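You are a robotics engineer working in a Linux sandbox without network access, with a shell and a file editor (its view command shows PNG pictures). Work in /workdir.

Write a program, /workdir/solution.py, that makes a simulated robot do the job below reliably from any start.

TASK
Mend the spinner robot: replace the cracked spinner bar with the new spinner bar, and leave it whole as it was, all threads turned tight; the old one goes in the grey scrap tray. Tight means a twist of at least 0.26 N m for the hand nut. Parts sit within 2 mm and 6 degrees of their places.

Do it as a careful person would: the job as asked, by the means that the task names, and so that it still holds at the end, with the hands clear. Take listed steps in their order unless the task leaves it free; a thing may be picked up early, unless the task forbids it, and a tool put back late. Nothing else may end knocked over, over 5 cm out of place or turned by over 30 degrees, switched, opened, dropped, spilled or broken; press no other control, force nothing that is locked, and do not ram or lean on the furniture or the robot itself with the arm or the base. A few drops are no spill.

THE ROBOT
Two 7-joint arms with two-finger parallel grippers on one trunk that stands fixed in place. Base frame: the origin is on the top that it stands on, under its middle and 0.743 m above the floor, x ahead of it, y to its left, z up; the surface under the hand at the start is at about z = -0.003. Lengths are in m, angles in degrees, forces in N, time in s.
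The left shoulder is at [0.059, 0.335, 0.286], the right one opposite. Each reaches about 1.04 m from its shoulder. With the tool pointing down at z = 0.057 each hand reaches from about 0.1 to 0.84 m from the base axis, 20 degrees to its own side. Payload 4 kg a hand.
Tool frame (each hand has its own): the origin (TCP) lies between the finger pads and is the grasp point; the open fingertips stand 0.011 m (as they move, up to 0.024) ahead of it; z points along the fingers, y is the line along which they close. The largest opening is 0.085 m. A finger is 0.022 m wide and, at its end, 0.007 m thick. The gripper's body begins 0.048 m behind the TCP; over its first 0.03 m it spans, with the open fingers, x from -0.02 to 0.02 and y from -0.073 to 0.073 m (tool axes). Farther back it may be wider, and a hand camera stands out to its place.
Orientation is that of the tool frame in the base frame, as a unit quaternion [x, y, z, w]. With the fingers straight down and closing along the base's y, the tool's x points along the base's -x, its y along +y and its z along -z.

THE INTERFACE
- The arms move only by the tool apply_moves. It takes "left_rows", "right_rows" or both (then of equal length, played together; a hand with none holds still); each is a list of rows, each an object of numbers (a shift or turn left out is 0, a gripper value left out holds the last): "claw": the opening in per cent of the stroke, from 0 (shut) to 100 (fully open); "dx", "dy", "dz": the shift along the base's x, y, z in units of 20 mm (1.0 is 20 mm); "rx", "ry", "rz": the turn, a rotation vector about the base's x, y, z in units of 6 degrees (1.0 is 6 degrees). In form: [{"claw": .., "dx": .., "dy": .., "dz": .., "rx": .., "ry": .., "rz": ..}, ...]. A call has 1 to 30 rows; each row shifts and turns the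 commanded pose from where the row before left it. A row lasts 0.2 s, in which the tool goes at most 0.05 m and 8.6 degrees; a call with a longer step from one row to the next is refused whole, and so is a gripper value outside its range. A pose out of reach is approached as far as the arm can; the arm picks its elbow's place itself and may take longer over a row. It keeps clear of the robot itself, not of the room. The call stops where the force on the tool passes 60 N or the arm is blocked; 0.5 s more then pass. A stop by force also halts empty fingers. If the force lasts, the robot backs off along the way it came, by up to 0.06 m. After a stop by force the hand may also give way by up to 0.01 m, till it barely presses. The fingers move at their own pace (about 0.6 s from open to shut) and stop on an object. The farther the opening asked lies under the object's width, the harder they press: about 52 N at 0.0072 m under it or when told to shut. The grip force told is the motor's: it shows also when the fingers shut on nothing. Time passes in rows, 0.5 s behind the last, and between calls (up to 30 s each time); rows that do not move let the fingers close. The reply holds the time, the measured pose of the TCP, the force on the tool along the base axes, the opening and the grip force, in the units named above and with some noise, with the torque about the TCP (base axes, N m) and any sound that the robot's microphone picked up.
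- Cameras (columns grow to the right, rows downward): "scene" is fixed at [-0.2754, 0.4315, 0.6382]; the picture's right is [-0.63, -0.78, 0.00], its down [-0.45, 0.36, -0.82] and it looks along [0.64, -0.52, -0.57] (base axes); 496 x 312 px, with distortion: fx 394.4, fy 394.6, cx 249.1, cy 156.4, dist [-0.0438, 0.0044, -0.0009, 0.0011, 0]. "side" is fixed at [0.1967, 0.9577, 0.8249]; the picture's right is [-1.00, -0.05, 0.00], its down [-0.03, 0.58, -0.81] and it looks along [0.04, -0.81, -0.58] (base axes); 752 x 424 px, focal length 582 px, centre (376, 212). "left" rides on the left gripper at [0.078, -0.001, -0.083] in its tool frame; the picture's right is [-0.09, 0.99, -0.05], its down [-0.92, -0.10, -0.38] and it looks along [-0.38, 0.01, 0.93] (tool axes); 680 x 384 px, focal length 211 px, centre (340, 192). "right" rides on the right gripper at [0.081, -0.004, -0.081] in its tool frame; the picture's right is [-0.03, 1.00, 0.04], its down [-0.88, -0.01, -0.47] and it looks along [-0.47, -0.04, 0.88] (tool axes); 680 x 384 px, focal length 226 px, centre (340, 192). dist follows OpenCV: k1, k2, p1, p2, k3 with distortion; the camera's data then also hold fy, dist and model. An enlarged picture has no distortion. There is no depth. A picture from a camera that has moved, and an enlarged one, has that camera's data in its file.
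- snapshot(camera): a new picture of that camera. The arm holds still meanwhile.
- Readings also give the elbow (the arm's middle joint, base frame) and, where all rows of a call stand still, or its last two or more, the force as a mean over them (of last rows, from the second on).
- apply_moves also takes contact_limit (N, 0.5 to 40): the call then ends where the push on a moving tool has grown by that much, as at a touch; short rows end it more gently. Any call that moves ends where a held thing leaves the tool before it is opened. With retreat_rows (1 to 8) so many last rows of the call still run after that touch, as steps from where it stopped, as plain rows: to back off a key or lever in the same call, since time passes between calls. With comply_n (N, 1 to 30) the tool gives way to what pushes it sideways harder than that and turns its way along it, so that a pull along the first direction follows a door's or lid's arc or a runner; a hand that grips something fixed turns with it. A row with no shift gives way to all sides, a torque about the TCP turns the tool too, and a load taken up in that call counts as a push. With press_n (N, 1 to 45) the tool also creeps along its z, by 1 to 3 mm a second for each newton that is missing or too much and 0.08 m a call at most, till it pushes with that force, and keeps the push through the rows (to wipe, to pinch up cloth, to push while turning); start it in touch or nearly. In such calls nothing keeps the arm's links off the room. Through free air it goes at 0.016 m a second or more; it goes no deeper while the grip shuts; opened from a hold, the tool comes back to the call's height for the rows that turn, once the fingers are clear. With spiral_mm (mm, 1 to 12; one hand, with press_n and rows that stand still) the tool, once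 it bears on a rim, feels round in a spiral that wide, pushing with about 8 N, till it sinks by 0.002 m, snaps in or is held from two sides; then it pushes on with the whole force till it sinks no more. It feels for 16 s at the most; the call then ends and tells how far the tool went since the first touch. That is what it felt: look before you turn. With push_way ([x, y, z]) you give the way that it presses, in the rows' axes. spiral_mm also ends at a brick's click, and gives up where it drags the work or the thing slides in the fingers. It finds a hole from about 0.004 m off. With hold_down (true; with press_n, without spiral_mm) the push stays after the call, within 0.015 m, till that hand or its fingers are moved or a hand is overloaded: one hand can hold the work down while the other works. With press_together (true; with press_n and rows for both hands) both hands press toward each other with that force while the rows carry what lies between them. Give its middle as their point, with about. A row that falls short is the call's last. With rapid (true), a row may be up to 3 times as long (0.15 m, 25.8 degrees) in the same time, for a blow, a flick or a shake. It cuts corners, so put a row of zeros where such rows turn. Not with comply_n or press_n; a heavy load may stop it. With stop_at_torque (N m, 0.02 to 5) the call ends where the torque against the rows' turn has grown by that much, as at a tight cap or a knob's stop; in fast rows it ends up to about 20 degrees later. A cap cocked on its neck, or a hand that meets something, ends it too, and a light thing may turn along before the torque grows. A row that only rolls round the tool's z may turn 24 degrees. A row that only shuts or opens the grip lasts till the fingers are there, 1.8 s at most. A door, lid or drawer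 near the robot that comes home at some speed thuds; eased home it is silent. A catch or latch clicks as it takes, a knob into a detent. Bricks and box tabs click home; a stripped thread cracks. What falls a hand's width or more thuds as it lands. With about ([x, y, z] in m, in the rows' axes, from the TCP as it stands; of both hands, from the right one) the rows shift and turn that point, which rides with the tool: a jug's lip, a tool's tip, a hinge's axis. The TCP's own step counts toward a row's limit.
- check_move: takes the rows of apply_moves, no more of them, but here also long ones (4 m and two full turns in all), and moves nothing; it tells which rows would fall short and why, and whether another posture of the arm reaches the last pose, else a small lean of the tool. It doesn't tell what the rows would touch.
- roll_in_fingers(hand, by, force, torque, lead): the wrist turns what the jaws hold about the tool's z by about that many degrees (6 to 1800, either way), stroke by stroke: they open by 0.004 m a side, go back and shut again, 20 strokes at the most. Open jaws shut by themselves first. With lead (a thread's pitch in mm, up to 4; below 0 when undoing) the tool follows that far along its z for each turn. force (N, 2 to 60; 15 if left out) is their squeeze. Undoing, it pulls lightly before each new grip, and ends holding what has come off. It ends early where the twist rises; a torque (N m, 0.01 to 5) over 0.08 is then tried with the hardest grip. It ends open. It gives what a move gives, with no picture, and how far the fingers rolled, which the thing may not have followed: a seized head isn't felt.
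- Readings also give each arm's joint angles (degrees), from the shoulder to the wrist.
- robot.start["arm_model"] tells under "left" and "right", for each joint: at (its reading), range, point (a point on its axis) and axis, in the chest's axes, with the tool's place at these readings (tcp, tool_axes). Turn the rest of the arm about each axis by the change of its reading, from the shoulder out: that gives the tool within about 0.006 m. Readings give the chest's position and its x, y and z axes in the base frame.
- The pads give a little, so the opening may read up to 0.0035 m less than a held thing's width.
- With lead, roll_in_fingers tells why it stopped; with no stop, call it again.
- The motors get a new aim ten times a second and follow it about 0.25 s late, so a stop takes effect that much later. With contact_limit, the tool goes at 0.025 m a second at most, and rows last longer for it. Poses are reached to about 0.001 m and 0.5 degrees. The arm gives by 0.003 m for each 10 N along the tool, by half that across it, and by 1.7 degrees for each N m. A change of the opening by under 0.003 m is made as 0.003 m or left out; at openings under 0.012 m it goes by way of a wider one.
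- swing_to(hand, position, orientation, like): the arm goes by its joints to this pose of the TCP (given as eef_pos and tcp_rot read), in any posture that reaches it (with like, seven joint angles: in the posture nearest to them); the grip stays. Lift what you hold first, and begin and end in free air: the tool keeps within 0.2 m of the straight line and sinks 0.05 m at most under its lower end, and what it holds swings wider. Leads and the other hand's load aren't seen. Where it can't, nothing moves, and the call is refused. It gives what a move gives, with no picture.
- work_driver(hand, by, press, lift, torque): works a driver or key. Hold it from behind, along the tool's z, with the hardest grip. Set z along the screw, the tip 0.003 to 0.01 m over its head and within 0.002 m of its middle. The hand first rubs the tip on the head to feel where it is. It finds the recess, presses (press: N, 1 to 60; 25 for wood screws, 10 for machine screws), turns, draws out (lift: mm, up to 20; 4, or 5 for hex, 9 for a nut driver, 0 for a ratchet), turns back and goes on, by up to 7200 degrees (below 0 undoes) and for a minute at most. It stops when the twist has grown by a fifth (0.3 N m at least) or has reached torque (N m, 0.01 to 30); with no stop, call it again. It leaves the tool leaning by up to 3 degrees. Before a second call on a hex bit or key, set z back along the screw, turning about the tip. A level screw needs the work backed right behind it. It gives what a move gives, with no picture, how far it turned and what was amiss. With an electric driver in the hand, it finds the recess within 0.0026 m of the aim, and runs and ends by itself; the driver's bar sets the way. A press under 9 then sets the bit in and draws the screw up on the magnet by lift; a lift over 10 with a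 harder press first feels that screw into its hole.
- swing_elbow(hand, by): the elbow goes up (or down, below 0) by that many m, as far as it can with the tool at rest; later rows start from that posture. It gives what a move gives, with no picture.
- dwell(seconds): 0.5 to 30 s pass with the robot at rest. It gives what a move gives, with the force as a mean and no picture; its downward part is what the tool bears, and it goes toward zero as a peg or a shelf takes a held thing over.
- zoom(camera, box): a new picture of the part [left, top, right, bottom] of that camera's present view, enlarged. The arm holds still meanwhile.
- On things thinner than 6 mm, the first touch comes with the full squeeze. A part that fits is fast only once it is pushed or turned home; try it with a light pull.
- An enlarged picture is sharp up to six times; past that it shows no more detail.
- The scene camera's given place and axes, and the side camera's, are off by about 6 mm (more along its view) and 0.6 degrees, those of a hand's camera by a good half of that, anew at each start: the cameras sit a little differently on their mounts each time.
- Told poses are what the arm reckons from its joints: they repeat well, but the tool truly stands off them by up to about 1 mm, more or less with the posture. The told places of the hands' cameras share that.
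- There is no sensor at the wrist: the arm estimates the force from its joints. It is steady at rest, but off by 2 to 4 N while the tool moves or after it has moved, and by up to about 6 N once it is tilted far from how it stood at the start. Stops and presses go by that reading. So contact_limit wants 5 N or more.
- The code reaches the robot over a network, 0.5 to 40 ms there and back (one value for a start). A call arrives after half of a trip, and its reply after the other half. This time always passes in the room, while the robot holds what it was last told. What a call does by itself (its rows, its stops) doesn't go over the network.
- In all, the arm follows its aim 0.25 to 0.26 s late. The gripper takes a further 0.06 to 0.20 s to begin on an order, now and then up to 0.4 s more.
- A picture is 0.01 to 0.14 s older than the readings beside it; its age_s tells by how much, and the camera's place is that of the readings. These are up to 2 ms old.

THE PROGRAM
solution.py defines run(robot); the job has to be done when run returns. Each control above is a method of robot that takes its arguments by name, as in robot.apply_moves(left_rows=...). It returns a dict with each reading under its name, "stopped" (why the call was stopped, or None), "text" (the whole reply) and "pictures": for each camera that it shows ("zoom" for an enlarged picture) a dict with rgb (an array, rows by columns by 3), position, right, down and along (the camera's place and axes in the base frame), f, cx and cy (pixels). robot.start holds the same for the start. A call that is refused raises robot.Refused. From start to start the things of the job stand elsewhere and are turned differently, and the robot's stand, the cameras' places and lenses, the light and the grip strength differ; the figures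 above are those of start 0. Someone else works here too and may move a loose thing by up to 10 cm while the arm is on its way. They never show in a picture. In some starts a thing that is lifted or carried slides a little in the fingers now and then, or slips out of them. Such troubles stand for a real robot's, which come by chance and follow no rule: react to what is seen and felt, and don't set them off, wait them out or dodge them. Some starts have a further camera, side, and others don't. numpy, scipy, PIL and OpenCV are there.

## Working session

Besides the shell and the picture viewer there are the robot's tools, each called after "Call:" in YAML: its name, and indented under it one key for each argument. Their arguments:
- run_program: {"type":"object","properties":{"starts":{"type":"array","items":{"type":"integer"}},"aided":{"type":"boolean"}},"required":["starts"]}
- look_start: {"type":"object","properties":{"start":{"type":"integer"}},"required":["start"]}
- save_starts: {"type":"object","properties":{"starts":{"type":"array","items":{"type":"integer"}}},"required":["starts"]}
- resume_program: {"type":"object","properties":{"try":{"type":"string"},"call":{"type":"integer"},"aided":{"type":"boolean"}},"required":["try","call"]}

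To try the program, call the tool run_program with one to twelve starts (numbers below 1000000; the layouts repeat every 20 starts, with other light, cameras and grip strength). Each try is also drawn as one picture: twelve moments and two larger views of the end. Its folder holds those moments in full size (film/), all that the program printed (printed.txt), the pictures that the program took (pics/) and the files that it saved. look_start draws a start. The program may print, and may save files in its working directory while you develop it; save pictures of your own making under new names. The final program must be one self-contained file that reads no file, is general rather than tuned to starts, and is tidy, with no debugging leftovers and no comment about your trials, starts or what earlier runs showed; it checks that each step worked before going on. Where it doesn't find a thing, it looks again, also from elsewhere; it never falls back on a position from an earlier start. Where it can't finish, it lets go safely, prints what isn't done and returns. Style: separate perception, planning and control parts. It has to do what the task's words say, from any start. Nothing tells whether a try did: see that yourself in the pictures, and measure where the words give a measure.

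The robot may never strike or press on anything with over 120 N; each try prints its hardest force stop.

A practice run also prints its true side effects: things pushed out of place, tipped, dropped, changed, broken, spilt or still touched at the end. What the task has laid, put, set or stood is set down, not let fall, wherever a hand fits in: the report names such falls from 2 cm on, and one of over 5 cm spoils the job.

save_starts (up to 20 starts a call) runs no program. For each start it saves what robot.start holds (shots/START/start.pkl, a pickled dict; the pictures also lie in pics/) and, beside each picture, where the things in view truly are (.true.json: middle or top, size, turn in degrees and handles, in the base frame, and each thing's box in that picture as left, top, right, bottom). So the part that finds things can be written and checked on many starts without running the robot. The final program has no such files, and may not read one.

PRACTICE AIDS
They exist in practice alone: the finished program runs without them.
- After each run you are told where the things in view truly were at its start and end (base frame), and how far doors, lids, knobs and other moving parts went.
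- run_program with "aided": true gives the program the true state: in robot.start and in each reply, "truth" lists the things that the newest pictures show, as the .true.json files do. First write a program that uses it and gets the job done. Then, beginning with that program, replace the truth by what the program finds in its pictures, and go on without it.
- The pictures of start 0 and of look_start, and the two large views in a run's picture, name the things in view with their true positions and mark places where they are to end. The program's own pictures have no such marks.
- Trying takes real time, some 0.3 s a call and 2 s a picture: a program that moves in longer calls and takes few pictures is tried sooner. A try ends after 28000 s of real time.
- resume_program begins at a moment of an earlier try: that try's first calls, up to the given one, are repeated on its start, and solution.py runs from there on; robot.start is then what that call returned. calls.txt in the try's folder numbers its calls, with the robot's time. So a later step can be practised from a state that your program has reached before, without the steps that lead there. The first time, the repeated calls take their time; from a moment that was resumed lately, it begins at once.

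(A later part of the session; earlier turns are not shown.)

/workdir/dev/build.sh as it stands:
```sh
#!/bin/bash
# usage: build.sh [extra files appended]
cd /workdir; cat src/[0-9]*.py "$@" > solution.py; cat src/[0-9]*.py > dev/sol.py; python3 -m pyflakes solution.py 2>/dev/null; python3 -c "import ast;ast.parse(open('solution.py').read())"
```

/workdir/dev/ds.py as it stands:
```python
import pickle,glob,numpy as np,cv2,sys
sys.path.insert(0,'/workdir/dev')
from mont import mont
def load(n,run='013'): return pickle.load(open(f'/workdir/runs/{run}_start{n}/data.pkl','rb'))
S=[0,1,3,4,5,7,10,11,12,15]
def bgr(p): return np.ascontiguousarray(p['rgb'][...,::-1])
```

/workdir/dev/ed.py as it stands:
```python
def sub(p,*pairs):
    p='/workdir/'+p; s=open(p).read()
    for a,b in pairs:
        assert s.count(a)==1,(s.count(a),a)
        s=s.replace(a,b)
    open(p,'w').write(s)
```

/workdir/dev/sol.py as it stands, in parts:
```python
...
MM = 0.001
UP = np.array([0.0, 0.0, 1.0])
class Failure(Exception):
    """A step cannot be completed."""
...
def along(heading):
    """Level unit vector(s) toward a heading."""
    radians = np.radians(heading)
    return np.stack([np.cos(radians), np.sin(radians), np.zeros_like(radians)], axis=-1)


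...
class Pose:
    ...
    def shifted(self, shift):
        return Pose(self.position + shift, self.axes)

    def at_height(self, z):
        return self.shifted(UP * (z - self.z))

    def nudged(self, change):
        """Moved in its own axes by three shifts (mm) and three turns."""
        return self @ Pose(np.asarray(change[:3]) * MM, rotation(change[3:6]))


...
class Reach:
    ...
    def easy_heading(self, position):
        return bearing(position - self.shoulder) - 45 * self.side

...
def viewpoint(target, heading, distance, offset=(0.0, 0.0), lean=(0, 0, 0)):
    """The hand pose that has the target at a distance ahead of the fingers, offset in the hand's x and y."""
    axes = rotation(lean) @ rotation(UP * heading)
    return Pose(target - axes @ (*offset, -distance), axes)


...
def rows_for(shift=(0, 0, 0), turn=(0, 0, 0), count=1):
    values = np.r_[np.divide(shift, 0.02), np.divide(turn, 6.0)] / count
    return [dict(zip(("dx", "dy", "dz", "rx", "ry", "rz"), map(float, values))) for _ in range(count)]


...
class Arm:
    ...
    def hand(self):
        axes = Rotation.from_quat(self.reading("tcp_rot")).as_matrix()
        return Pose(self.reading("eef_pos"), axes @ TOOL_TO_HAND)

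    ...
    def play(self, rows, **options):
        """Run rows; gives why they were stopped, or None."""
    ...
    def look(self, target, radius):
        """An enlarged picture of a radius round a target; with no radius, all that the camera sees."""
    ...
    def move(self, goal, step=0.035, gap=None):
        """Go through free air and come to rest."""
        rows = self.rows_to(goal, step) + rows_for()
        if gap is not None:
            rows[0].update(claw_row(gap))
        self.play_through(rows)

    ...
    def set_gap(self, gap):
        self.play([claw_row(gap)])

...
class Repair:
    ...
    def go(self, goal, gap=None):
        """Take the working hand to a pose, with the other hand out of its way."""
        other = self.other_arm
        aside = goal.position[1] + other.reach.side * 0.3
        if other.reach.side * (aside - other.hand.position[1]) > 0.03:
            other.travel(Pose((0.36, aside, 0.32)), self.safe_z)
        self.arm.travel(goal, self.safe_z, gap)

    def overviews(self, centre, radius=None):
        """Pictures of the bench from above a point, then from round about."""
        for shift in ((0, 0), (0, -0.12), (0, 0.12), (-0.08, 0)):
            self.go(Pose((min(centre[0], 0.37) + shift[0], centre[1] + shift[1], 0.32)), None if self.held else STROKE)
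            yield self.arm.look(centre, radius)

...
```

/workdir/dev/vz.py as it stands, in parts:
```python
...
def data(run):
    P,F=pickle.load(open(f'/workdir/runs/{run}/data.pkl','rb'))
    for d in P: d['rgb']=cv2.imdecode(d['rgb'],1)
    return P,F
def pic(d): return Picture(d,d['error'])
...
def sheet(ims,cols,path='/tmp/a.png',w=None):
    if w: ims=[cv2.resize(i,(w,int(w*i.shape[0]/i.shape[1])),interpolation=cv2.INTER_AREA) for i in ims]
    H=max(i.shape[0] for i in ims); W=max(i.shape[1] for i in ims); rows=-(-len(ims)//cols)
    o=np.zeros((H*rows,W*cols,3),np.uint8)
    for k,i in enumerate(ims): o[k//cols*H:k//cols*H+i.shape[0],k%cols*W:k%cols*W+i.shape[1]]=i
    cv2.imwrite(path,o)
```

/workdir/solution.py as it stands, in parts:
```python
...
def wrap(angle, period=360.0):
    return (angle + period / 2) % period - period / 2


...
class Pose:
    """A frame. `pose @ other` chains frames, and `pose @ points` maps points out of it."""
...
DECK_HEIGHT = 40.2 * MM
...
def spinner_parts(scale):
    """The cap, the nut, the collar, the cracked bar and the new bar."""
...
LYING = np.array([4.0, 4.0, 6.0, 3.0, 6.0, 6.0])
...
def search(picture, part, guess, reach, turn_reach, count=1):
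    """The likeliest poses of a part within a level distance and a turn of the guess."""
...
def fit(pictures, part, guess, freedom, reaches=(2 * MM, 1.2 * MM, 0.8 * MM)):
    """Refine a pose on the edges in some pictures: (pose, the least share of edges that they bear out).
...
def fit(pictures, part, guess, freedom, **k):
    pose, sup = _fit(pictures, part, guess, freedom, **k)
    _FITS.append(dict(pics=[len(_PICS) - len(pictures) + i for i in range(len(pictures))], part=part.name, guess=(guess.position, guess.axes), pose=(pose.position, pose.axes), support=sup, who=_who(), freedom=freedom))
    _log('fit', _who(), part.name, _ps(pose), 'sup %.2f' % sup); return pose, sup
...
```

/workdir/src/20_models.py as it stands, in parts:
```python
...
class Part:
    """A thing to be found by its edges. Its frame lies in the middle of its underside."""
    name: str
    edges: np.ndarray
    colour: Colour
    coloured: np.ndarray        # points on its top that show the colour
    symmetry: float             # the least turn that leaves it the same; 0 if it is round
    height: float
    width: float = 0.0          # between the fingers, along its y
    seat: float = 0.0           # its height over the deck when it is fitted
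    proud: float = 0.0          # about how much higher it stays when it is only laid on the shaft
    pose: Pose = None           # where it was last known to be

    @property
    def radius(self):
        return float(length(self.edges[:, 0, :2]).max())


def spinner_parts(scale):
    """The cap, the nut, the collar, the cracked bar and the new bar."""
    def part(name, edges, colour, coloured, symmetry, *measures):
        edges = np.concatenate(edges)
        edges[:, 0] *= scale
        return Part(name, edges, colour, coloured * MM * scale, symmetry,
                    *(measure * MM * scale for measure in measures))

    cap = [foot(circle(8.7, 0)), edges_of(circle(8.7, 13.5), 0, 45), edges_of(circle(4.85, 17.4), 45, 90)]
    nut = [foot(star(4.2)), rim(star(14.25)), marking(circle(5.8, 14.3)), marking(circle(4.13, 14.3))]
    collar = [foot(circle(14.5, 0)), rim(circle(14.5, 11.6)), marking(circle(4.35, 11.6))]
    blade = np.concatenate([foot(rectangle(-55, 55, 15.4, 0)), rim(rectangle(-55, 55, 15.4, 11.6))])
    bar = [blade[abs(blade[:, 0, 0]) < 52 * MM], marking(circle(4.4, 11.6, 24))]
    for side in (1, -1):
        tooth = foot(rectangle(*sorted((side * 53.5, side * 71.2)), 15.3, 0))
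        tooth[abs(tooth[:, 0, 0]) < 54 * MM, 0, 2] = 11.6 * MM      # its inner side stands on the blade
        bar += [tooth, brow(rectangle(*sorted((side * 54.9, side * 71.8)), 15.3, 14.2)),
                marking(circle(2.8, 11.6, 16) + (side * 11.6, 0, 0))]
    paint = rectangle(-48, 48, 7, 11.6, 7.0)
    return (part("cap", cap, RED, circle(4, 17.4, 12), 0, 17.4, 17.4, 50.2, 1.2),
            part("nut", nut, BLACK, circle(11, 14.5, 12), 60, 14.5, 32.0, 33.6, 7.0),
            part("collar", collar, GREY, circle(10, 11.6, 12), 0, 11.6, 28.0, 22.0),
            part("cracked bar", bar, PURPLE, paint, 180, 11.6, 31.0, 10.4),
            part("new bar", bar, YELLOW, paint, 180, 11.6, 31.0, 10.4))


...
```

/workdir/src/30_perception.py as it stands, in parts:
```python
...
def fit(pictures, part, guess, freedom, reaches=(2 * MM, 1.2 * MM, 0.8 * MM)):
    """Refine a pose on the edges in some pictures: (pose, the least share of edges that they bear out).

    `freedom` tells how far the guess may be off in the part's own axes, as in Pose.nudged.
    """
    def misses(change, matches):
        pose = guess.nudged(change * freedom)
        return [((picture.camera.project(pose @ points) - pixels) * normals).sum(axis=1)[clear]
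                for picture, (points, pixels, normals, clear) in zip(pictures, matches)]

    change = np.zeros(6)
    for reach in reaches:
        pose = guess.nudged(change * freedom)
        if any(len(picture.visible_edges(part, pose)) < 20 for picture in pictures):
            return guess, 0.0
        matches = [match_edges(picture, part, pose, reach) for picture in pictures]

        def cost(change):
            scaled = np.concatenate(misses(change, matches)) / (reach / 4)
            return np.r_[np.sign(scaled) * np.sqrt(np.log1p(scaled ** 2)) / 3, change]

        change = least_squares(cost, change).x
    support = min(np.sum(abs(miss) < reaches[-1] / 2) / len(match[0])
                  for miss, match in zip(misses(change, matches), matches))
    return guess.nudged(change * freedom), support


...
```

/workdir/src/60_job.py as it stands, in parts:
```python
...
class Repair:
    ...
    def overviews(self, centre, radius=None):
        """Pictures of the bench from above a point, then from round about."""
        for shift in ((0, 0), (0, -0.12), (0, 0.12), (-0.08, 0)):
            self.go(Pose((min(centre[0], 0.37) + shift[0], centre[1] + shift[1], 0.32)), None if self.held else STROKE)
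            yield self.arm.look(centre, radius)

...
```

```bash
cd /workdir; python3 - <<'E'
import sys; sys.path.insert(0,'dev')
from ed import sub
sub('src/20_models.py',('''    pose: Pose = None           # where''','''    wear: float = 0.0           # the share of its edges that are too chipped or dull to be seen
    pose: Pose = None           # where'''),
('def part(name, edges, colour, coloured, symmetry, *measures):','def part(name, edges, colour, coloured, symmetry, *measures, wear=0.0):'),
('for measure in measures))','for measure in measures), wear=wear)'),
('PURPLE, paint, 180, 11.6, 31.0, 10.4)','PURPLE, paint, 180, 11.6, 31.0, 10.4, wear=0.15)'))
sub('src/30_perception.py',('    return guess.nudged(change * freedom), support\n','    return guess.nudged(change * freedom), support / (1 - part.wear)\n'))
E
cat > dev/x6.py <<'E'


class _Stop(Exception): pass
_run2=run
def run(robot):
    rng=np.random.default_rng(int(robot.start['left_eef_pos'][1]*1e4))
    d=Repair.draw_off_shaft
    def draw_off_shaft(s):
        d(s)
        if s.held is s.old_bar:
            a=s.arm; off=along(rng.uniform(0,360))*rng.uniform(0.5,4)*MM+UP*rng.uniform(-0.015,0.02); print('DROP',off*1000)
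            a.move(a.hand.shifted(off)); a.set_gap(a.gap+0.005); a.play(rows_for(count=6)); s.held=None
            a.move(a.hand.at_height(s.safe_z+0.03))
            for p in s.overviews(s.board,0.18): pass
            for turn in (0,70,-70):
                s.go(viewpoint(s.chassis.position,a.reach.easy_heading(s.chassis.position)+turn,0.16,(0.06,0))); a.look(s.chassis.position,0.12)
            raise _Stop
    Repair.draw_off_shaft=draw_off_shaft
    with suppress(_Stop): _run2(robot)
E
dev/build.sh dev/hook.py dev/x6.py
```

```text
(no output)
```

Call:
run_program:
  starts: [0,2,3,4,5,6,7,8,9,10,13,14]
  aided: true

```text
start 0: the program ran to its end; ended at 373 s after 234 calls; force stops 0; side effects: spinner worn was dropped, not set down; picture: runs/031_start0/film.png
truly, at the start (base frame, m): spinner robot middle [0.357, 0.003, 0.055], turned -48.0 degrees; new spinner bar middle [0.223, 0.175, 0.011], turned -124.0 degrees; clamp collar middle [0.361, 0.006, 0.073], turned -48.0 degrees; hand nut middle [0.361, 0.006, 0.086], turned -48.0 degrees; shaft cap middle [0.361, 0.006, 0.104], turned -48.0 degrees; cracked spinner bar middle [0.361, 0.006, 0.063], turned -48.0 degrees; grey scrap tray top [0.362, -0.211, 0.009], turned 73.0 degrees; scrap tray middle [0.362, -0.211, 0.018], turned 73.0 degrees; spinner robot leaflet middle [0.614, -0.001, 0.129], turned -88.0 degrees; spinner work board middle [0.345, -0.017, 0.001], turned -95.0 degrees; grease tin middle [0.637, -0.481, 0.014], turned -69.0 degrees
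truly, at the end (base frame, m): spinner robot middle [0.358, 0.004, 0.055], turned -48.0 degrees; new spinner bar middle [0.223, 0.175, 0.011], turned -124.0 degrees; clamp collar middle [0.3, 0.124, 0.011], turned -31.0 degrees; hand nut middle [0.259, -0.088, 0.014], turned 110.0 degrees; shaft cap middle [0.431, 0.101, 0.014], turned 150.0 degrees; cracked spinner bar middle [0.245, -0.125, 0.021], turned -101.0 degrees; grey scrap tray top [0.363, -0.211, 0.009], turned 73.0 degrees; spinner work board middle [0.345, -0.017, 0.001], turned -95.0 degrees; spinner robot leaflet middle [0.614, -0.001, 0.129], turned -88.0 degrees; scrap tray middle [0.363, -0.211, 0.018], turned 73.0 degrees; grease tin middle [0.637, -0.481, 0.014], turned -69.0 degrees
DROP [-2.1 -3.3 15.8]

start 2: the program ran to its end; ended at 386 s after 239 calls; force stops 0; side effects: none; picture: runs/031_start2/film.png
truly, at the start (base frame, m): spinner robot middle [0.35, 0.022, 0.052], turned -94.0 degrees; new spinner bar middle [0.248, 0.187, 0.011], turned -89.0 degrees; clamp collar middle [0.355, 0.021, 0.07], turned -94.0 degrees; hand nut middle [0.355, 0.021, 0.082], turned -94.0 degrees; shaft cap middle [0.355, 0.021, 0.1], turned -94.0 degrees; cracked spinner bar middle [0.355, 0.021, 0.06], turned -94.0 degrees; grey scrap tray top [0.323, -0.166, 0.008], turned 84.0 degrees; spinner robot leaflet middle [0.572, -0.026, 0.127], turned -91.0 degrees; scrap tray middle [0.323, -0.166, 0.017], turned 84.0 degrees; spinner work board middle [0.3, 0.028, -0.001], turned -98.0 degrees
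truly, at the end (base frame, m): spinner robot middle [0.349, 0.023, 0.052], turned -95.0 degrees; new spinner bar middle [0.248, 0.187, 0.011], turned -89.0 degrees; clamp collar middle [0.22, -0.065, 0.009], turned 180.0 degrees; hand nut middle [0.219, 0.019, 0.011], turned -1.0 degrees; shaft cap middle [0.378, 0.151, 0.012], turned 30.0 degrees; cracked spinner bar middle [0.353, 0.023, 0.06], turned -96.0 degrees; grey scrap tray top [0.323, -0.166, 0.008], turned 84.0 degrees; spinner robot leaflet middle [0.572, -0.026, 0.127], turned -91.0 degrees; spinner work board middle [0.3, 0.028, -0.001], turned -98.0 degrees; scrap tray middle [0.323, -0.166, 0.017], turned 84.0 degrees; grease tin middle [0.606, -0.45, 0.011], turned -50.0 degrees; battery charger middle [0.54, -0.63, 0.013], turned -112.0 degrees
DROP [ 0.   0.6 -2.4]

start 3: the program ran to its end; ended at 398 s after 248 calls; force stops 0; side effects: spinner worn was dropped, not set down; picture: runs/031_start3/film.png
truly, at the start (base frame, m): spinner robot middle [0.308, -0.055, 0.058], turned -69.0 degrees; new spinner bar middle [0.291, 0.209, 0.016], turned -3.0 degrees; clamp collar middle [0.313, -0.053, 0.077], turned -69.0 degrees; hand nut middle [0.313, -0.053, 0.09], turned -69.0 degrees; shaft cap middle [0.313, -0.053, 0.109], turned -69.0 degrees; cracked spinner bar middle [0.313, -0.053, 0.067], turned -69.0 degrees; grey scrap tray top [0.368, -0.281, 0.012], turned -96.0 degrees; scrap tray middle [0.368, -0.281, 0.022], turned -96.0 degrees; spinner robot leaflet middle [0.585, -0.099, 0.132], turned -93.0 degrees; grease tin middle [0.57, -0.551, 0.018], turned -131.0 degrees; spinner work board middle [0.311, -0.062, 0.004], turned -92.0 degrees
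truly, at the end (base frame, m): spinner robot middle [0.308, -0.056, 0.058], turned -69.0 degrees; new spinner bar middle [0.291, 0.209, 0.016], turned -3.0 degrees; clamp collar middle [0.335, 0.09, 0.014], turned -66.0 degrees; hand nut middle [0.25, 0.066, 0.016], turned 179.0 degrees; shaft cap middle [0.406, 0.017, 0.017], turned 119.0 degrees; cracked spinner bar middle [0.199, -0.092, 0.016], turned -66.0 degrees; grey scrap tray top [0.368, -0.281, 0.012], turned -96.0 degrees; spinner work board middle [0.311, -0.062, 0.004], turned -92.0 degrees; spinner robot leaflet middle [0.585, -0.099, 0.132], turned -93.0 degrees; scrap tray middle [0.368, -0.281, 0.022], turned -96.0 degrees; grease tin middle [0.57, -0.551, 0.018], turned -131.0 degrees; battery charger middle [0.496, -0.735, 0.017], turned -96.0 degrees
DROP [-3.8  1.1 16.9]

start 4: the program ran to its end; ended at 371 s after 235 calls; force stops 0; side effects: spinner worn was dropped, not set down; picture: runs/031_start4/film.png
truly, at the start (base frame, m): spinner robot middle [0.348, -0.047, 0.051], turned -117.0 degrees; new spinner bar middle [0.337, 0.209, 0.008], turned 145.0 degrees; clamp collar middle [0.353, -0.049, 0.07], turned -117.0 degrees; hand nut middle [0.353, -0.049, 0.083], turned -117.0 degrees; shaft cap middle [0.353, -0.049, 0.102], turned -117.0 degrees; cracked spinner bar middle [0.353, -0.049, 0.06], turned -117.0 degrees; grey scrap tray top [0.387, -0.245, 0.004], turned 97.0 degrees; scrap tray middle [0.387, -0.245, 0.013], turned 97.0 degrees; spinner robot leaflet middle [0.627, -0.116, 0.124], turned -89.0 degrees; spinner work board middle [0.337, -0.043, -0.005], turned -94.0 degrees; grease tin middle [0.684, -0.557, 0.009], turned -122.0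 degrees
truly, at the end (base frame, m): spinner robot middle [0.349, -0.047, 0.051], turned -117.0 degrees; new spinner bar middle [0.338, 0.208, 0.008], turned 145.0 degrees; clamp collar middle [0.254, -0.147, 0.006], turned -172.0 degrees; hand nut middle [0.386, 0.081, 0.007], turned 59.0 degrees; shaft cap middle [0.255, 0.044, 0.009], turned -149.0 degrees; cracked spinner bar middle [0.439, -0.109, 0.02], turned -139.0 degrees; grey scrap tray top [0.387, -0.246, 0.004], turned 97.0 degrees; spinner work board middle [0.338, -0.043, -0.005], turned -94.0 degrees; spinner robot leaflet middle [0.627, -0.116, 0.124], turned -89.0 degrees; scrap tray middle [0.387, -0.246, 0.013], turned 97.0 degrees
DROP [ 1.2 -2.9 -9.1]

start 5: the program ran to its end; ended at 402 s after 248 calls; force stops 0; side effects: none; picture: runs/031_start5/film.png
truly, at the start (base frame, m): spinner robot middle [0.264, 0.0, 0.054], turned -78.0 degrees; new spinner bar middle [0.183, 0.199, 0.012], turned 58.0 degrees; clamp collar middle [0.269, 0.001, 0.072], turned -78.0 degrees; hand nut middle [0.269, 0.001, 0.085], turned -78.0 degrees; shaft cap middle [0.269, 0.001, 0.103], turned -78.0 degrees; cracked spinner bar middle [0.269, 0.001, 0.062], turned -78.0 degrees; grey scrap tray top [0.353, -0.214, 0.008], turned 101.0 degrees; scrap tray middle [0.353, -0.214, 0.017], turned 101.0 degrees; spinner robot leaflet middle [0.578, 0.006, 0.128], turned -91.0 degrees; grease tin middle [0.648, -0.453, 0.014], turned -30.0 degrees; spinner work board middle [0.303, -0.009, 0.0], turned -88.0 degrees; insulating tape roll middle [0.604, 0.478, 0.005], turned -117.0 degrees
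truly, at the end (base frame, m): spinner robot middle [0.263, 0.004, 0.054], turned -79.0 degrees; new spinner bar middle [0.181, 0.202, 0.012], turned 58.0 degrees; clamp collar middle [0.304, 0.142, 0.01], turned -60.0 degrees; hand nut middle [0.387, -0.025, 0.012], turned -120.0 degrees; shaft cap middle [0.375, 0.047, 0.013], turned 120.0 degrees; cracked spinner bar middle [0.268, 0.005, 0.062], turned -78.0 degrees; grey scrap tray top [0.352, -0.212, 0.008], turned 101.0 degrees; spinner work board middle [0.301, -0.007, 0.0], turned -88.0 degrees; spinner robot leaflet middle [0.578, 0.006, 0.128], turned -91.0 degrees; scrap tray middle [0.352, -0.212, 0.017], turned 101.0 degrees; grease tin middle [0.648, -0.453, 0.014], turned -30.0 degrees; battery charger middle [0.627, -0.597, 0.013], turned -109.0 degrees
DROP [ -1.1  -0.  -13.5]

start 6: the program ran to its end; ended at 401 s after 250 calls; force stops 0; side effects: spinner worn was dropped, not set down; picture: runs/031_start6/film.png
truly, at the start (base frame, m): spinner robot middle [0.29, -0.096, 0.057], turned -78.0 degrees; new spinner bar middle [0.21, 0.114, 0.015], turned -163.0 degrees; clamp collar middle [0.295, -0.095, 0.076], turned -78.0 degrees; hand nut middle [0.295, -0.095, 0.089], turned -78.0 degrees; shaft cap middle [0.295, -0.095, 0.108], turned -78.0 degrees; cracked spinner bar middle [0.295, -0.095, 0.066], turned -78.0 degrees; grey scrap tray top [0.382, -0.279, 0.011], turned -83.0 degrees; grease tin middle [0.647, -0.503, 0.016], turned 72.0 degrees; scrap tray middle [0.382, -0.279, 0.02], turned -83.0 degrees; spinner robot leaflet middle [0.598, -0.149, 0.131], turned -86.0 degrees; battery charger middle [0.621, -0.675, 0.016], turned -46.0 degrees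; spinner work board middle [0.305, -0.08, 0.002], turned -88.0 degrees
truly, at the end (base frame, m): spinner robot middle [0.29, -0.096, 0.057], turned -78.0 degrees; new spinner bar middle [0.21, 0.115, 0.015], turned -163.0 degrees; clamp collar middle [0.318, 0.047, 0.013], turned -90.0 degrees; hand nut middle [0.39, 0.028, 0.014], turned -117.0 degrees; shaft cap middle [0.245, 0.033, 0.016], turned 28.0 degrees; cracked spinner bar middle [0.453, -0.063, 0.006], turned -88.0 degrees; grey scrap tray top [0.381, -0.278, 0.011], turned -83.0 degrees; spinner work board middle [0.305, -0.079, 0.002], turned -88.0 degrees; scrap tray middle [0.381, -0.278, 0.02], turned -83.0 degrees; spinner robot leaflet middle [0.598, -0.149, 0.131], turned -86.0 degrees; grease tin middle [0.647, -0.503, 0.016], turned 72.0 degrees; battery charger middle [0.621, -0.675, 0.016], turned -46.0 degrees
DROP [ 2.6 -0.3 13. ]

start 7: the program ran to its end; ended at 398 s after 254 calls; force stops 0; side effects: spinner worn was dropped, not set down; picture: runs/031_start7/film.png
truly, at the start (base frame, m): spinner robot middle [0.355, 0.142, 0.057], turned -92.0 degrees; new spinner bar middle [0.364, 0.377, 0.015], turned 178.0 degrees; clamp collar middle [0.36, 0.141, 0.075], turned -92.0 degrees; hand nut middle [0.36, 0.141, 0.088], turned -92.0 degrees; shaft cap middle [0.36, 0.141, 0.106], turned -92.0 degrees; cracked spinner bar middle [0.36, 0.141, 0.065], turned -92.0 degrees; grey scrap tray top [0.352, -0.11, 0.012], turned 83.0 degrees; spinner robot leaflet middle [0.6, 0.025, 0.131], turned -89.0 degrees; scrap tray middle [0.352, -0.11, 0.021], turned 83.0 degrees; spinner work board middle [0.32, 0.114, 0.003], turned -97.0 degrees; insulating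 tape roll middle [0.673, 0.486, 0.008], turned -43.0 degrees
truly, at the end (base frame, m): spinner robot middle [0.355, 0.143, 0.057], turned -90.0 degrees; new spinner bar middle [0.364, 0.377, 0.015], turned 178.0 degrees; clamp collar middle [0.251, -0.005, 0.013], turned -30.0 degrees; hand nut middle [0.226, 0.067, 0.015], turned 61.0 degrees; shaft cap middle [0.395, 0.272, 0.016], turned -150.0 degrees; cracked spinner bar middle [0.341, 0.112, 0.06], turned -70.0 degrees; grey scrap tray top [0.353, -0.11, 0.012], turned 83.0 degrees; spinner work board middle [0.32, 0.114, 0.003], turned -97.0 degrees; spinner robot leaflet middle [0.6, 0.025, 0.131], turned -89.0 degrees; scrap tray middle [0.353, -0.11, 0.021], turned 83.0 degrees; grease tin middle [0.619, -0.442, 0.016], turned -77.0 degrees; battery charger middle [0.549, -0.561, 0.017], turned -105.0 degrees
DROP [-1.3 -2.3  5.6]

start 8: the program ran to its end; ended at 425 s after 264 calls; force stops 0; side effects: none; picture: runs/031_start8/film.png
truly, at the start (base frame, m): spinner robot middle [0.368, 0.029, 0.055], turned -89.0 degrees; new spinner bar middle [0.355, 0.206, 0.013], turned -126.0 degrees; clamp collar middle [0.373, 0.029, 0.073], turned -89.0 degrees; hand nut middle [0.373, 0.029, 0.086], turned -89.0 degrees; shaft cap middle [0.373, 0.029, 0.105], turned -89.0 degrees; cracked spinner bar middle [0.373, 0.029, 0.064], turned -89.0 degrees; grey scrap tray top [0.383, -0.176, 0.009], turned 79.0 degrees; spinner robot leaflet middle [0.61, -0.086, 0.129], turned -92.0 degrees; scrap tray middle [0.383, -0.176, 0.018], turned 79.0 degrees; spinner work board middle [0.346, 0.015, 0.001], turned -88.0 degrees; grease tin middle [0.653, -0.485, 0.014], turned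 -92.0 degrees; insulating tape roll middle [0.651, 0.43, 0.028], turned -118.0 degrees
truly, at the end (base frame, m): spinner robot middle [0.368, 0.03, 0.055], turned -89.0 degrees; new spinner bar middle [0.355, 0.207, 0.013], turned -126.0 degrees; clamp collar middle [0.262, -0.032, 0.011], turned 180.0 degrees; hand nut middle [0.277, -0.093, 0.013], turned 60.0 degrees; shaft cap middle [0.419, 0.159, 0.014], turned 0.0 degrees; cracked spinner bar middle [0.373, 0.03, 0.064], turned -90.0 degrees; grey scrap tray top [0.383, -0.175, 0.009], turned 79.0 degrees; spinner work board middle [0.346, 0.016, 0.001], turned -88.0 degrees; spinner robot leaflet middle [0.61, -0.086, 0.129], turned -92.0 degrees; scrap tray middle [0.383, -0.175, 0.018], turned 79.0 degrees; grease tin middle [0.653, -0.485, 0.014], turned -92.0 degrees
DROP [  1.2  -1.1 -10.8]

start 9: the program ran to its end; ended at 375 s after 237 calls; force stops 0; side effects: none; picture: runs/031_start9/film.png
truly, at the start (base frame, m): spinner robot middle [0.373, -0.004, 0.051], turned -86.0 degrees; new spinner bar middle [0.233, 0.202, 0.008], turned 13.0 degrees; clamp collar middle [0.378, -0.004, 0.07], turned -86.0 degrees; hand nut middle [0.378, -0.004, 0.083], turned -86.0 degrees; shaft cap middle [0.378, -0.004, 0.102], turned -86.0 degrees; cracked spinner bar middle [0.378, -0.004, 0.06], turned -86.0 degrees; grey scrap tray top [0.396, -0.237, 0.004], turned -98.0 degrees; scrap tray middle [0.396, -0.237, 0.014], turned -98.0 degrees; spinner robot leaflet middle [0.622, 0.014, 0.124], turned -89.0 degrees; spinner work board middle [0.352, -0.03, -0.004], turned -92.0 degrees; grease tin middle [0.629, -0.523, 0.01], turned -62.0 degrees
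truly, at the end (base frame, m): spinner robot middle [0.373, 0.0, 0.051], turned -86.0 degrees; new spinner bar middle [0.234, 0.201, 0.008], turned 13.0 degrees; clamp collar middle [0.256, -0.091, 0.006], turned -120.0 degrees; hand nut middle [0.4, 0.138, 0.008], turned 60.0 degrees; shaft cap middle [0.329, 0.125, 0.009], turned -20.0 degrees; cracked spinner bar middle [0.377, 0.001, 0.06], turned -85.0 degrees; grey scrap tray top [0.396, -0.237, 0.004], turned -98.0 degrees; spinner robot leaflet middle [0.622, 0.014, 0.124], turned -89.0 degrees; spinner work board middle [0.352, -0.03, -0.004], turned -92.0 degrees; scrap tray middle [0.396, -0.237, 0.014], turned -98.0 degrees; grease tin middle [0.629, -0.523, 0.01], turned -62.0 degrees
DROP [ 1.2  0.1 10.8]

start 10: the program ran to its end; ended at 373 s after 235 calls; force stops 0; side effects: none; picture: runs/031_start10/film.png
truly, at the start (base frame, m): spinner robot middle [0.383, 0.224, 0.049], turned -107.0 degrees; new spinner bar middle [0.265, 0.25, 0.009], turned -91.0 degrees; clamp collar middle [0.387, 0.223, 0.066], turned -107.0 degrees; hand nut middle [0.387, 0.223, 0.079], turned -107.0 degrees; shaft cap middle [0.387, 0.223, 0.096], turned -107.0 degrees; cracked spinner bar middle [0.387, 0.223, 0.057], turned -107.0 degrees; grey scrap tray top [0.396, -0.042, 0.006], turned 78.0 degrees; scrap tray middle [0.396, -0.042, 0.015], turned 78.0 degrees; spinner robot leaflet middle [0.592, 0.14, 0.126], turned -91.0 degrees; spinner work board middle [0.348, 0.144, -0.002], turned -90.0 degrees; masking tape roll middle [0.589, 0.701, 0.005], turned -142.0 degrees
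truly, at the end (base frame, m): spinner robot middle [0.383, 0.227, 0.049], turned -106.0 degrees; new spinner bar middle [0.266, 0.25, 0.009], turned -91.0 degrees; clamp collar middle [0.363, 0.402, 0.007], turned -59.0 degrees; hand nut middle [0.313, 0.112, 0.009], turned 60.0 degrees; shaft cap middle [0.411, 0.353, 0.01], turned -60.0 degrees; cracked spinner bar middle [0.388, 0.226, 0.057], turned -108.0 degrees; grey scrap tray top [0.396, -0.042, 0.006], turned 78.0 degrees; spinner robot leaflet middle [0.592, 0.14, 0.126], turned -91.0 degrees; spinner work board middle [0.349, 0.144, -0.002], turned -90.0 degrees; scrap tray middle [0.396, -0.042, 0.015], turned 78.0 degrees
DROP [ 0.8 -2.3 -0.2]

start 13: the program ran to its end; ended at 403 s after 252 calls; force stops 0; side effects: spinner worn was dropped, not set down; picture: runs/031_start13/film.png
truly, at the start (base frame, m): spinner robot middle [0.355, 0.003, 0.051], turned -76.0 degrees; new spinner bar middle [0.204, 0.235, 0.008], turned 80.0 degrees; clamp collar middle [0.36, 0.004, 0.07], turned -76.0 degrees; hand nut middle [0.36, 0.004, 0.083], turned -76.0 degrees; shaft cap middle [0.36, 0.004, 0.101], turned -76.0 degrees; cracked spinner bar middle [0.36, 0.004, 0.06], turned -76.0 degrees; grey scrap tray top [0.378, -0.24, 0.004], turned 90.0 degrees; spinner robot leaflet middle [0.549, -0.111, 0.124], turned -92.0 degrees; scrap tray middle [0.378, -0.24, 0.014], turned 90.0 degrees; spinner work board middle [0.316, -0.045, -0.004], turned -92.0 degrees; insulating tape roll middle [0.615, 0.427, 0.0], turned -46.0 degrees; masking tape roll middle [0.563, 0.536, 0.002], turned -141.0 degrees
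truly, at the end (base frame, m): spinner robot middle [0.356, 0.002, 0.051], turned -76.0 degrees; new spinner bar middle [0.204, 0.235, 0.008], turned 80.0 degrees; clamp collar middle [0.262, -0.117, 0.006], turned -120.0 degrees; hand nut middle [0.357, 0.147, 0.008], turned -180.0 degrees; shaft cap middle [0.238, -0.046, 0.009], turned -60.0 degrees; cracked spinner bar middle [0.467, 0.007, 0.009], turned -93.0 degrees; grey scrap tray top [0.378, -0.24, 0.004], turned 90.0 degrees; spinner robot leaflet middle [0.559, -0.113, 0.124], turned -93.0 degrees; spinner work board middle [0.317, -0.045, -0.004], turned -92.0 degrees; scrap tray middle [0.378, -0.24, 0.014], turned 90.0 degrees; grease tin middle [0.615, -0.501, 0.009], turned -103.0 degrees; battery charger middle [0.535, -0.649, 0.01], turned -115.0 degrees
DROP [ 1.4  1.1 -5.1]

start 14: the program ran to its end; ended at 386 s after 238 calls; force stops 0; side effects: spinner worn was dropped, not set down; picture: runs/031_start14/film.png
truly, at the start (base frame, m): spinner robot middle [0.299, -0.013, 0.046], turned -82.0 degrees; new spinner bar middle [0.322, 0.226, 0.006], turned 29.0 degrees; clamp collar middle [0.303, -0.012, 0.064], turned -82.0 degrees; hand nut middle [0.303, -0.012, 0.077], turned -82.0 degrees; shaft cap middle [0.303, -0.012, 0.095], turned -82.0 degrees; cracked spinner bar middle [0.303, -0.012, 0.055], turned -82.0 degrees; grey scrap tray top [0.362, -0.205, 0.002], turned 108.0 degrees; spinner robot leaflet middle [0.596, 0.012, 0.123], turned -94.0 degrees; scrap tray middle [0.362, -0.205, 0.011], turned 108.0 degrees; spinner work board middle [0.326, -0.004, -0.006], turned -91.0 degrees; grease tin middle [0.615, -0.557, 0.007], turned -37.0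 degrees
truly, at the end (base frame, m): spinner robot middle [0.299, -0.014, 0.046], turned -82.0 degrees; new spinner bar middle [0.322, 0.226, 0.006], turned 29.0 degrees; clamp collar middle [0.386, 0.118, 0.004], turned -60.0 degrees; hand nut middle [0.301, 0.117, 0.006], turned 179.0 degrees; shaft cap middle [0.41, 0.045, 0.007], turned 90.0 degrees; cracked spinner bar middle [0.153, -0.021, -0.002], turned -108.0 degrees; grey scrap tray top [0.362, -0.205, 0.002], turned 108.0 degrees; spinner work board middle [0.326, -0.005, -0.006], turned -91.0 degrees; spinner robot leaflet middle [0.596, 0.012, 0.123], turned -94.0 degrees; scrap tray middle [0.362, -0.205, 0.011], turned 108.0 degrees; battery charger middle [0.539, -0.649, 0.009], turned -144.0 degrees; grease tin middle [0.615, -0.557, 0.007], turned -37.0 degrees
DROP [-2.6  0.4 15.8]
```

```bash
cd /workdir; dev/build.sh; python3 - <<'E'
import sys; sys.path.insert(0,'dev')
from vz import *
ims=[]
for s in (0,3,4,6,7,13,14):
    P,F=data(f'031_start{s}'); im=P[-7]['rgb'][...,::-1].copy(); cv2.putText(im,str(s),(5,25),0,0.9,(0,0,255),2); ims.append(im)
sheet(ims,2,w=640)
E
```

```text
(no output)
```

View /tmp/a.png

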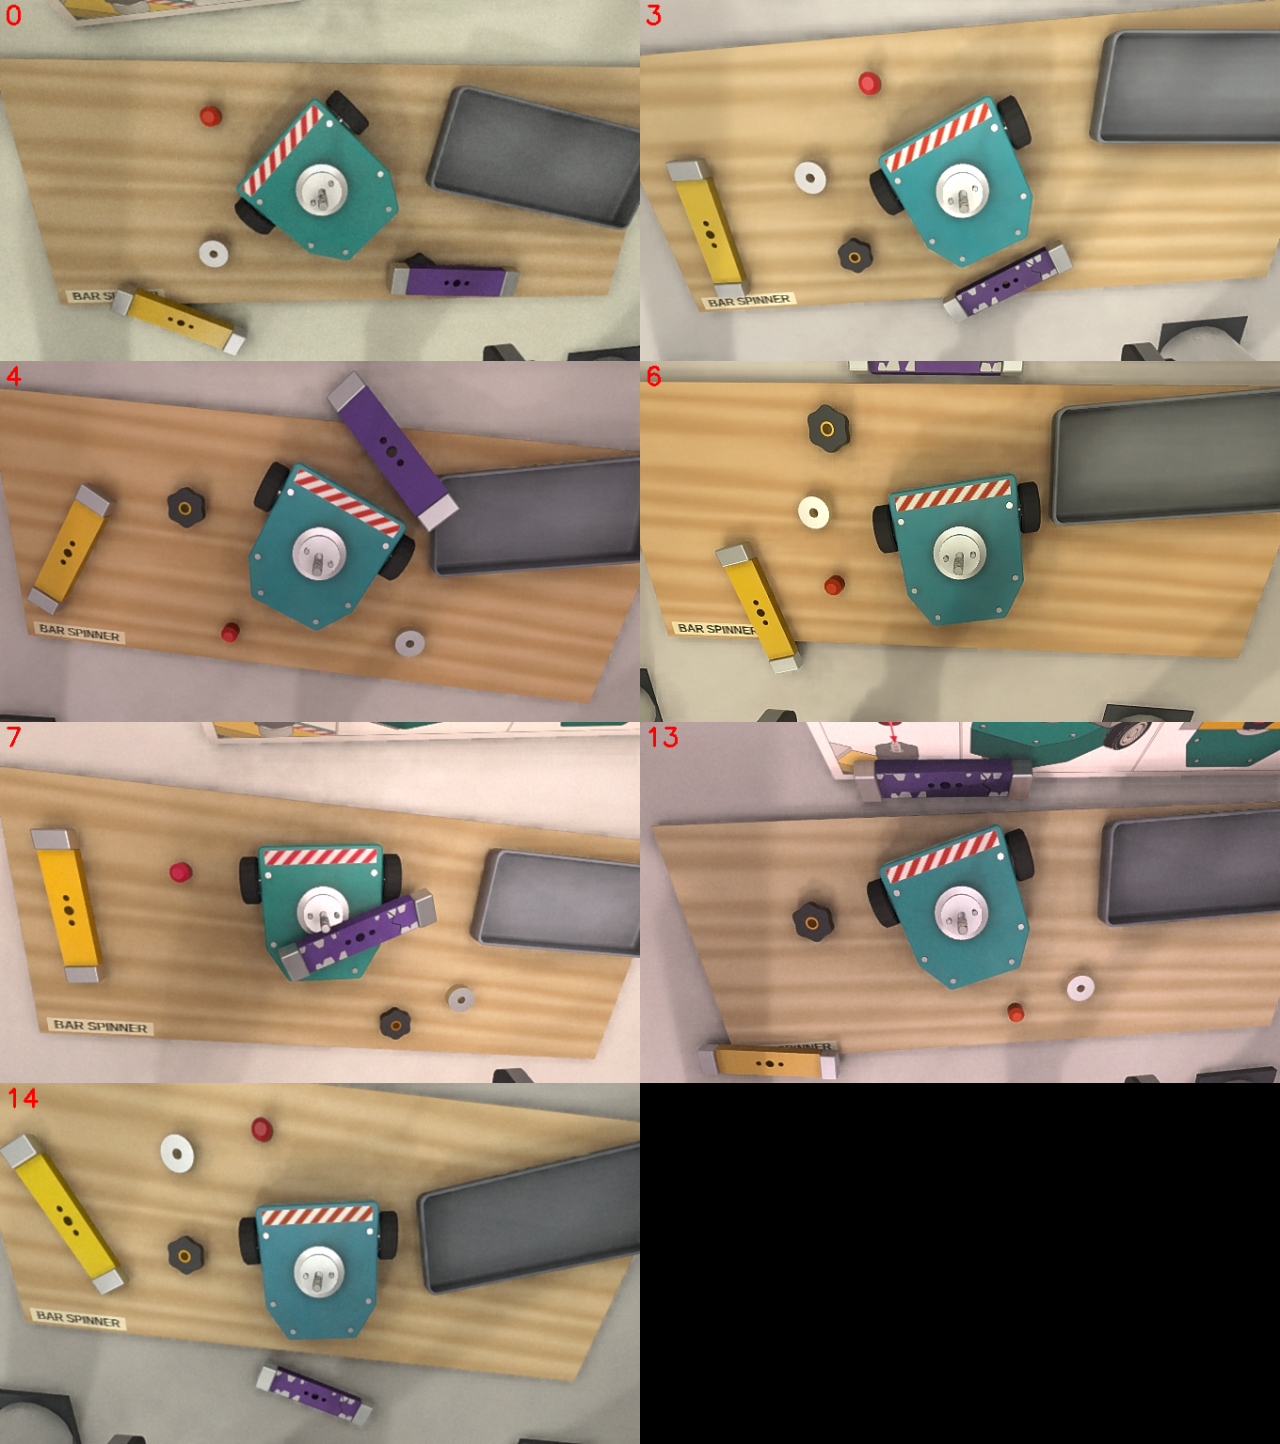

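```bash
cd /workdir; cat > dev/rests.py <<'E'
import sys; sys.path.insert(0,'/workdir/dev')
from vz import *
import time
T={0:(245,-125,21,-101),3:(199,-92,16,-66),4:(439,-109,20,-139),6:(453,-63,6,-88),7:(341,112,60,-70),13:(467,7,9,-93),14:(153,-21,-2,-108)}
for s in T:
    P,F=data(f'031_start{s}'); print('start',s,T[s])
    for d in P[-7:-3]:
        part=spinner_parts(d['scale'])[3]; ch=Pose(*d['chassis']); centre=Pose(ch@(-UP*DECK_HEIGHT*d['scale'])); p=pic(d); out=[]; t=time.time()
        for lift,tip in ((0,0),(12,9),(12,-9),(45,0)):
            for f in search(p,part,centre.nudged((0,0,lift,0,tip,0)),0.18,90):
                pose,sup=fit([p],part,f,LYING); m=pose@(UP*0.007)*1000
                out.append(f'{sup:.2f} d{np.round(m-T[s][:3]).astype(int)} {wrap(pose.yaw-T[s][3],180):.0f} t{pose.tilt:.0f}')
        print('   ',' | '.join(out),'%.1fs'%(time.time()-t))
E
python3 dev/rests.py
```

```text
start 0 (245, -125, 21, -101)
    0.58 d[-2 -2 -3] 3 t1 | 0.48 d[ 0 -2  1] 5 t4 | 0.62 d[2 1 5] -1 t10 | 0.33 d[19 12 38] 4 t7 9.8s
    0.63 d[-2 -1 -2] 3 t2 | 0.59 d[-1 -1  0] 3 t2 | 0.63 d[ 0 -1  3] 2 t4 | 0.42 d[12 -1 26] 3 t5 10.2s
    0.58 d[-2 -4 -3] 2 t2 | 0.49 d[ 1 -1  3] 6 t7 | 0.57 d[1 0 3] -1 t9 | 0.42 d[17 30 30] 6 t9 10.5s
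    0.61 d[-1 -2 -2] 1 t3 | 0.55 d[ 0 -1  1] 2 t1 | 0.71 d[0 0 2] -0 t9 | 0.36 d[ 8  9 32] 2 t1 9.5s
start 3 (199, -92, 16, -66)
    0.73 d[-3 -1 -8] -2 t3 | 0.29 d[5 0 7] 2 t10 | 0.62 d[ 0 -1 -3] 1 t3 | 0.26 d[23  3 40] 5 t3 11.3s
    0.81 d[-1  0 -6] -0 t0 | 0.60 d[ 0  0 -3] -3 t6 | 0.72 d[ 1 -1 -2] 0 t2 | 0.24 d[ 24 -11  42] 5 t5 10.5s
    0.79 d[-1 -2 -5] -1 t2 | 0.67 d[ 0 -1 -3] -2 t3 | 0.47 d[4 2 5] 2 t5 | 0.33 d[20 16 37] -0 t6 10.3s
    0.81 d[-1 -2 -8] -1 t3 | 0.71 d[1 0 1] -3 t8 | 0.74 d[ 1 -1 -3] 0 t3 | 0.30 d[11 11 44] 0 t8 9.0s
start 4 (439, -109, 20, -139)
    0.86 d[ 1  0 -4] 1 t8 | 0.88 d[ 1  0 -4] 1 t9 | 0.67 d[ 2  1 -6] 1 t5 | 0.40 d[ 1  5 25] 3 t3 10.6s
    0.70 d[  1   3 -10] -1 t7 | 0.77 d[2 1 0] 0 t10 | 0.51 d[2 2 0] -4 t7 | 0.44 d[ -8 -10  26] -2 t6 10.8s
    0.47 d[  2  -4 -10] 6 t5 | 0.65 d[1 0 0] 3 t11 | 0.42 d[-5 -7 -1] 6 t8 | 0.50 d[ 2 11 23] 5 t4 11.3s
    0.84 d[ 4 -1 -7] 2 t14 | 0.80 d[ 2  0 -3] 2 t6 | 0.73 d[ 4 -1 -8] 3 t11 | 0.47 d[ 0  4 19] 4 t4 10.1s
start 6 (453, -63, 6, -88)
    0.18 d[-39 -32  10] -3 t5 | 0.21 d[-114  -25   19] 6 t7 | 0.35 d[-122  -19   20] 10 t9 | 0.22 d[-232  146   57] -73 t4 12.1s
    0.17 d[-39 -26   8] -2 t3 | 0.27 d[-43 -25  21] 2 t8 | 0.18 d[-39 -29  22] -4 t10 | 0.38 d[-214  140   52] -76 t2 11.1s
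    0.18 d[-39 -24   6] -2 t5 | 0.38 d[-114  -21   25] 8 t13 | 0.45 d[-114  -25   21] 10 t9 | 0.21 d[-49   0  61] 1 t1 10.3s
    0.25 d[-136  110   10] -2 t3 | 0.21 d[-136  108   14] -2 t2 | 0.21 d[-136  108   14] -2 t2 | 0.51 d[-241  145   56] -77 t5 8.1s
start 7 (341, 112, 60, -70)
    0.44 d[-20   2 -53] 0 t7 | 0.41 d[-14  -5 -42] -2 t11 | 0.27 d[-15   5 -37] 7 t13 | 0.28 d[-3 -1 -3] 3 t4 11.8s
    0.54 d[-22  20 -54] 0 t10 | 0.41 d[-14   9 -40] -2 t12 | 0.28 d[-19  20 -43] 3 t5 | 0.37 d[-4  0 -7] -3 t7 10.2s
    0.41 d[-14 -23 -48] 6 t12 | 0.21 d[-11 -16 -35] -5 t9 | 0.38 d[ -8 -14 -30] 5 t8 | 0.30 d[-1 -1 -2] 1 t2 10.0s
    0.37 d[ -8   1 -45] -0 t10 | 0.52 d[ -4  -6 -35] -0 t9 | 0.55 d[ -4  -7 -32] 0 t9 | 0.36 d[-2 -2 -2] -3 t2 8.5s
start 13 (467, 7, 9, -93)
    0.26 d[ 3 -1 -4] 1 t1 | 0.28 d[1 1 9] 3 t5 | 0.25 d[ 1 -1  7] -3 t9 | 0.30 d[-5  7 41] -2 t2 9.6s
    0.23 d[3 0 0] 4 t2 | 0.23 d[ 2 -2  6] 3 t6 | 0.26 d[3 0 6] -0 t10 | 0.39 d[-5 -6 43] -1 t2 9.5s
    0.20 d[ 3 19 -1] -3 t2 | 0.42 d[-2 -1 15] -1 t8 | 0.23 d[ 1 -3 10] -4 t8 | 0.37 d[-6 20 50] -2 t5 9.6s
    0.25 d[-5  0  3] -3 t1 | 0.26 d[-6  1 12] 4 t8 | 0.21 d[-7  1 10] -4 t7 | 0.23 d[-13  12  43] -8 t0 8.7s
start 14 (153, -21, -2, -108)
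    0.52 d[-1 -1 -1] 3 t5 | 0.47 d[5 0 8] 3 t6 | 0.42 d[5 1 9] -3 t7 | 0.22 d[ 30 -10  56] 2 t4 10.2s
    0.54 d[1 1 0] -3 t5 | 0.43 d[ 7 -5 12] 6 t9 | 0.45 d[ 7 -3 12] -1 t4 | 0.26 d[ 28 -27  52] 5 t0 9.9s
    0.57 d[-2 -2 -2] 1 t3 | 0.40 d[ 7  4 15] 3 t8 | 0.46 d[ 6  3 10] -2 t5 | 0.30 d[30 17 53] 3 t3 10.0s
    0.60 d[-1 -1 -1] 2 t6 | 0.50 d[3 0 9] 2 t7 | 0.26 d[ 7  1 18] 1 t11 | 0.22 d[24 12 54] 5 t2 7.8s
```

```bash
cd /workdir; python3 - <<'E'
import sys; sys.path.insert(0,'dev')
from ed import sub
sub('src/60_job.py',('(0, 0.12), (-0.08, 0)):','(0, 0.12), (-0.08, 0), (0.08, 0)):'))
E
cat > dev/x7.py <<'E'


class _Stop(Exception): pass
_run2=run
def run(robot):
    rng=np.random.default_rng(int(robot.start['left_eef_pos'][1]*1e4)); todo=[1]
    d=Repair.draw_off_shaft
    def draw_off_shaft(s):
        d(s)
        if s.held is s.old_bar and todo:
            todo.pop()
            a=s.arm; off=along(rng.uniform(0,360))*rng.uniform(0.5,4)*MM+UP*rng.uniform(-0.015,0.02); print('DROP',off*1000)
            a.move(a.hand.shifted(off)); a.set_gap(a.gap+0.005); a.play(rows_for(count=6)); a.set_gap(0); raise Failure('dropped')
    def fit_new_bar(s):
        """stop"""
        raise _Stop
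    Repair.draw_off_shaft,Repair.fit_new_bar=draw_off_shaft,fit_new_bar
    with suppress(_Stop): _run2(robot)
E
dev/build.sh dev/hook.py dev/x7.py
```

```text
(no output)
```

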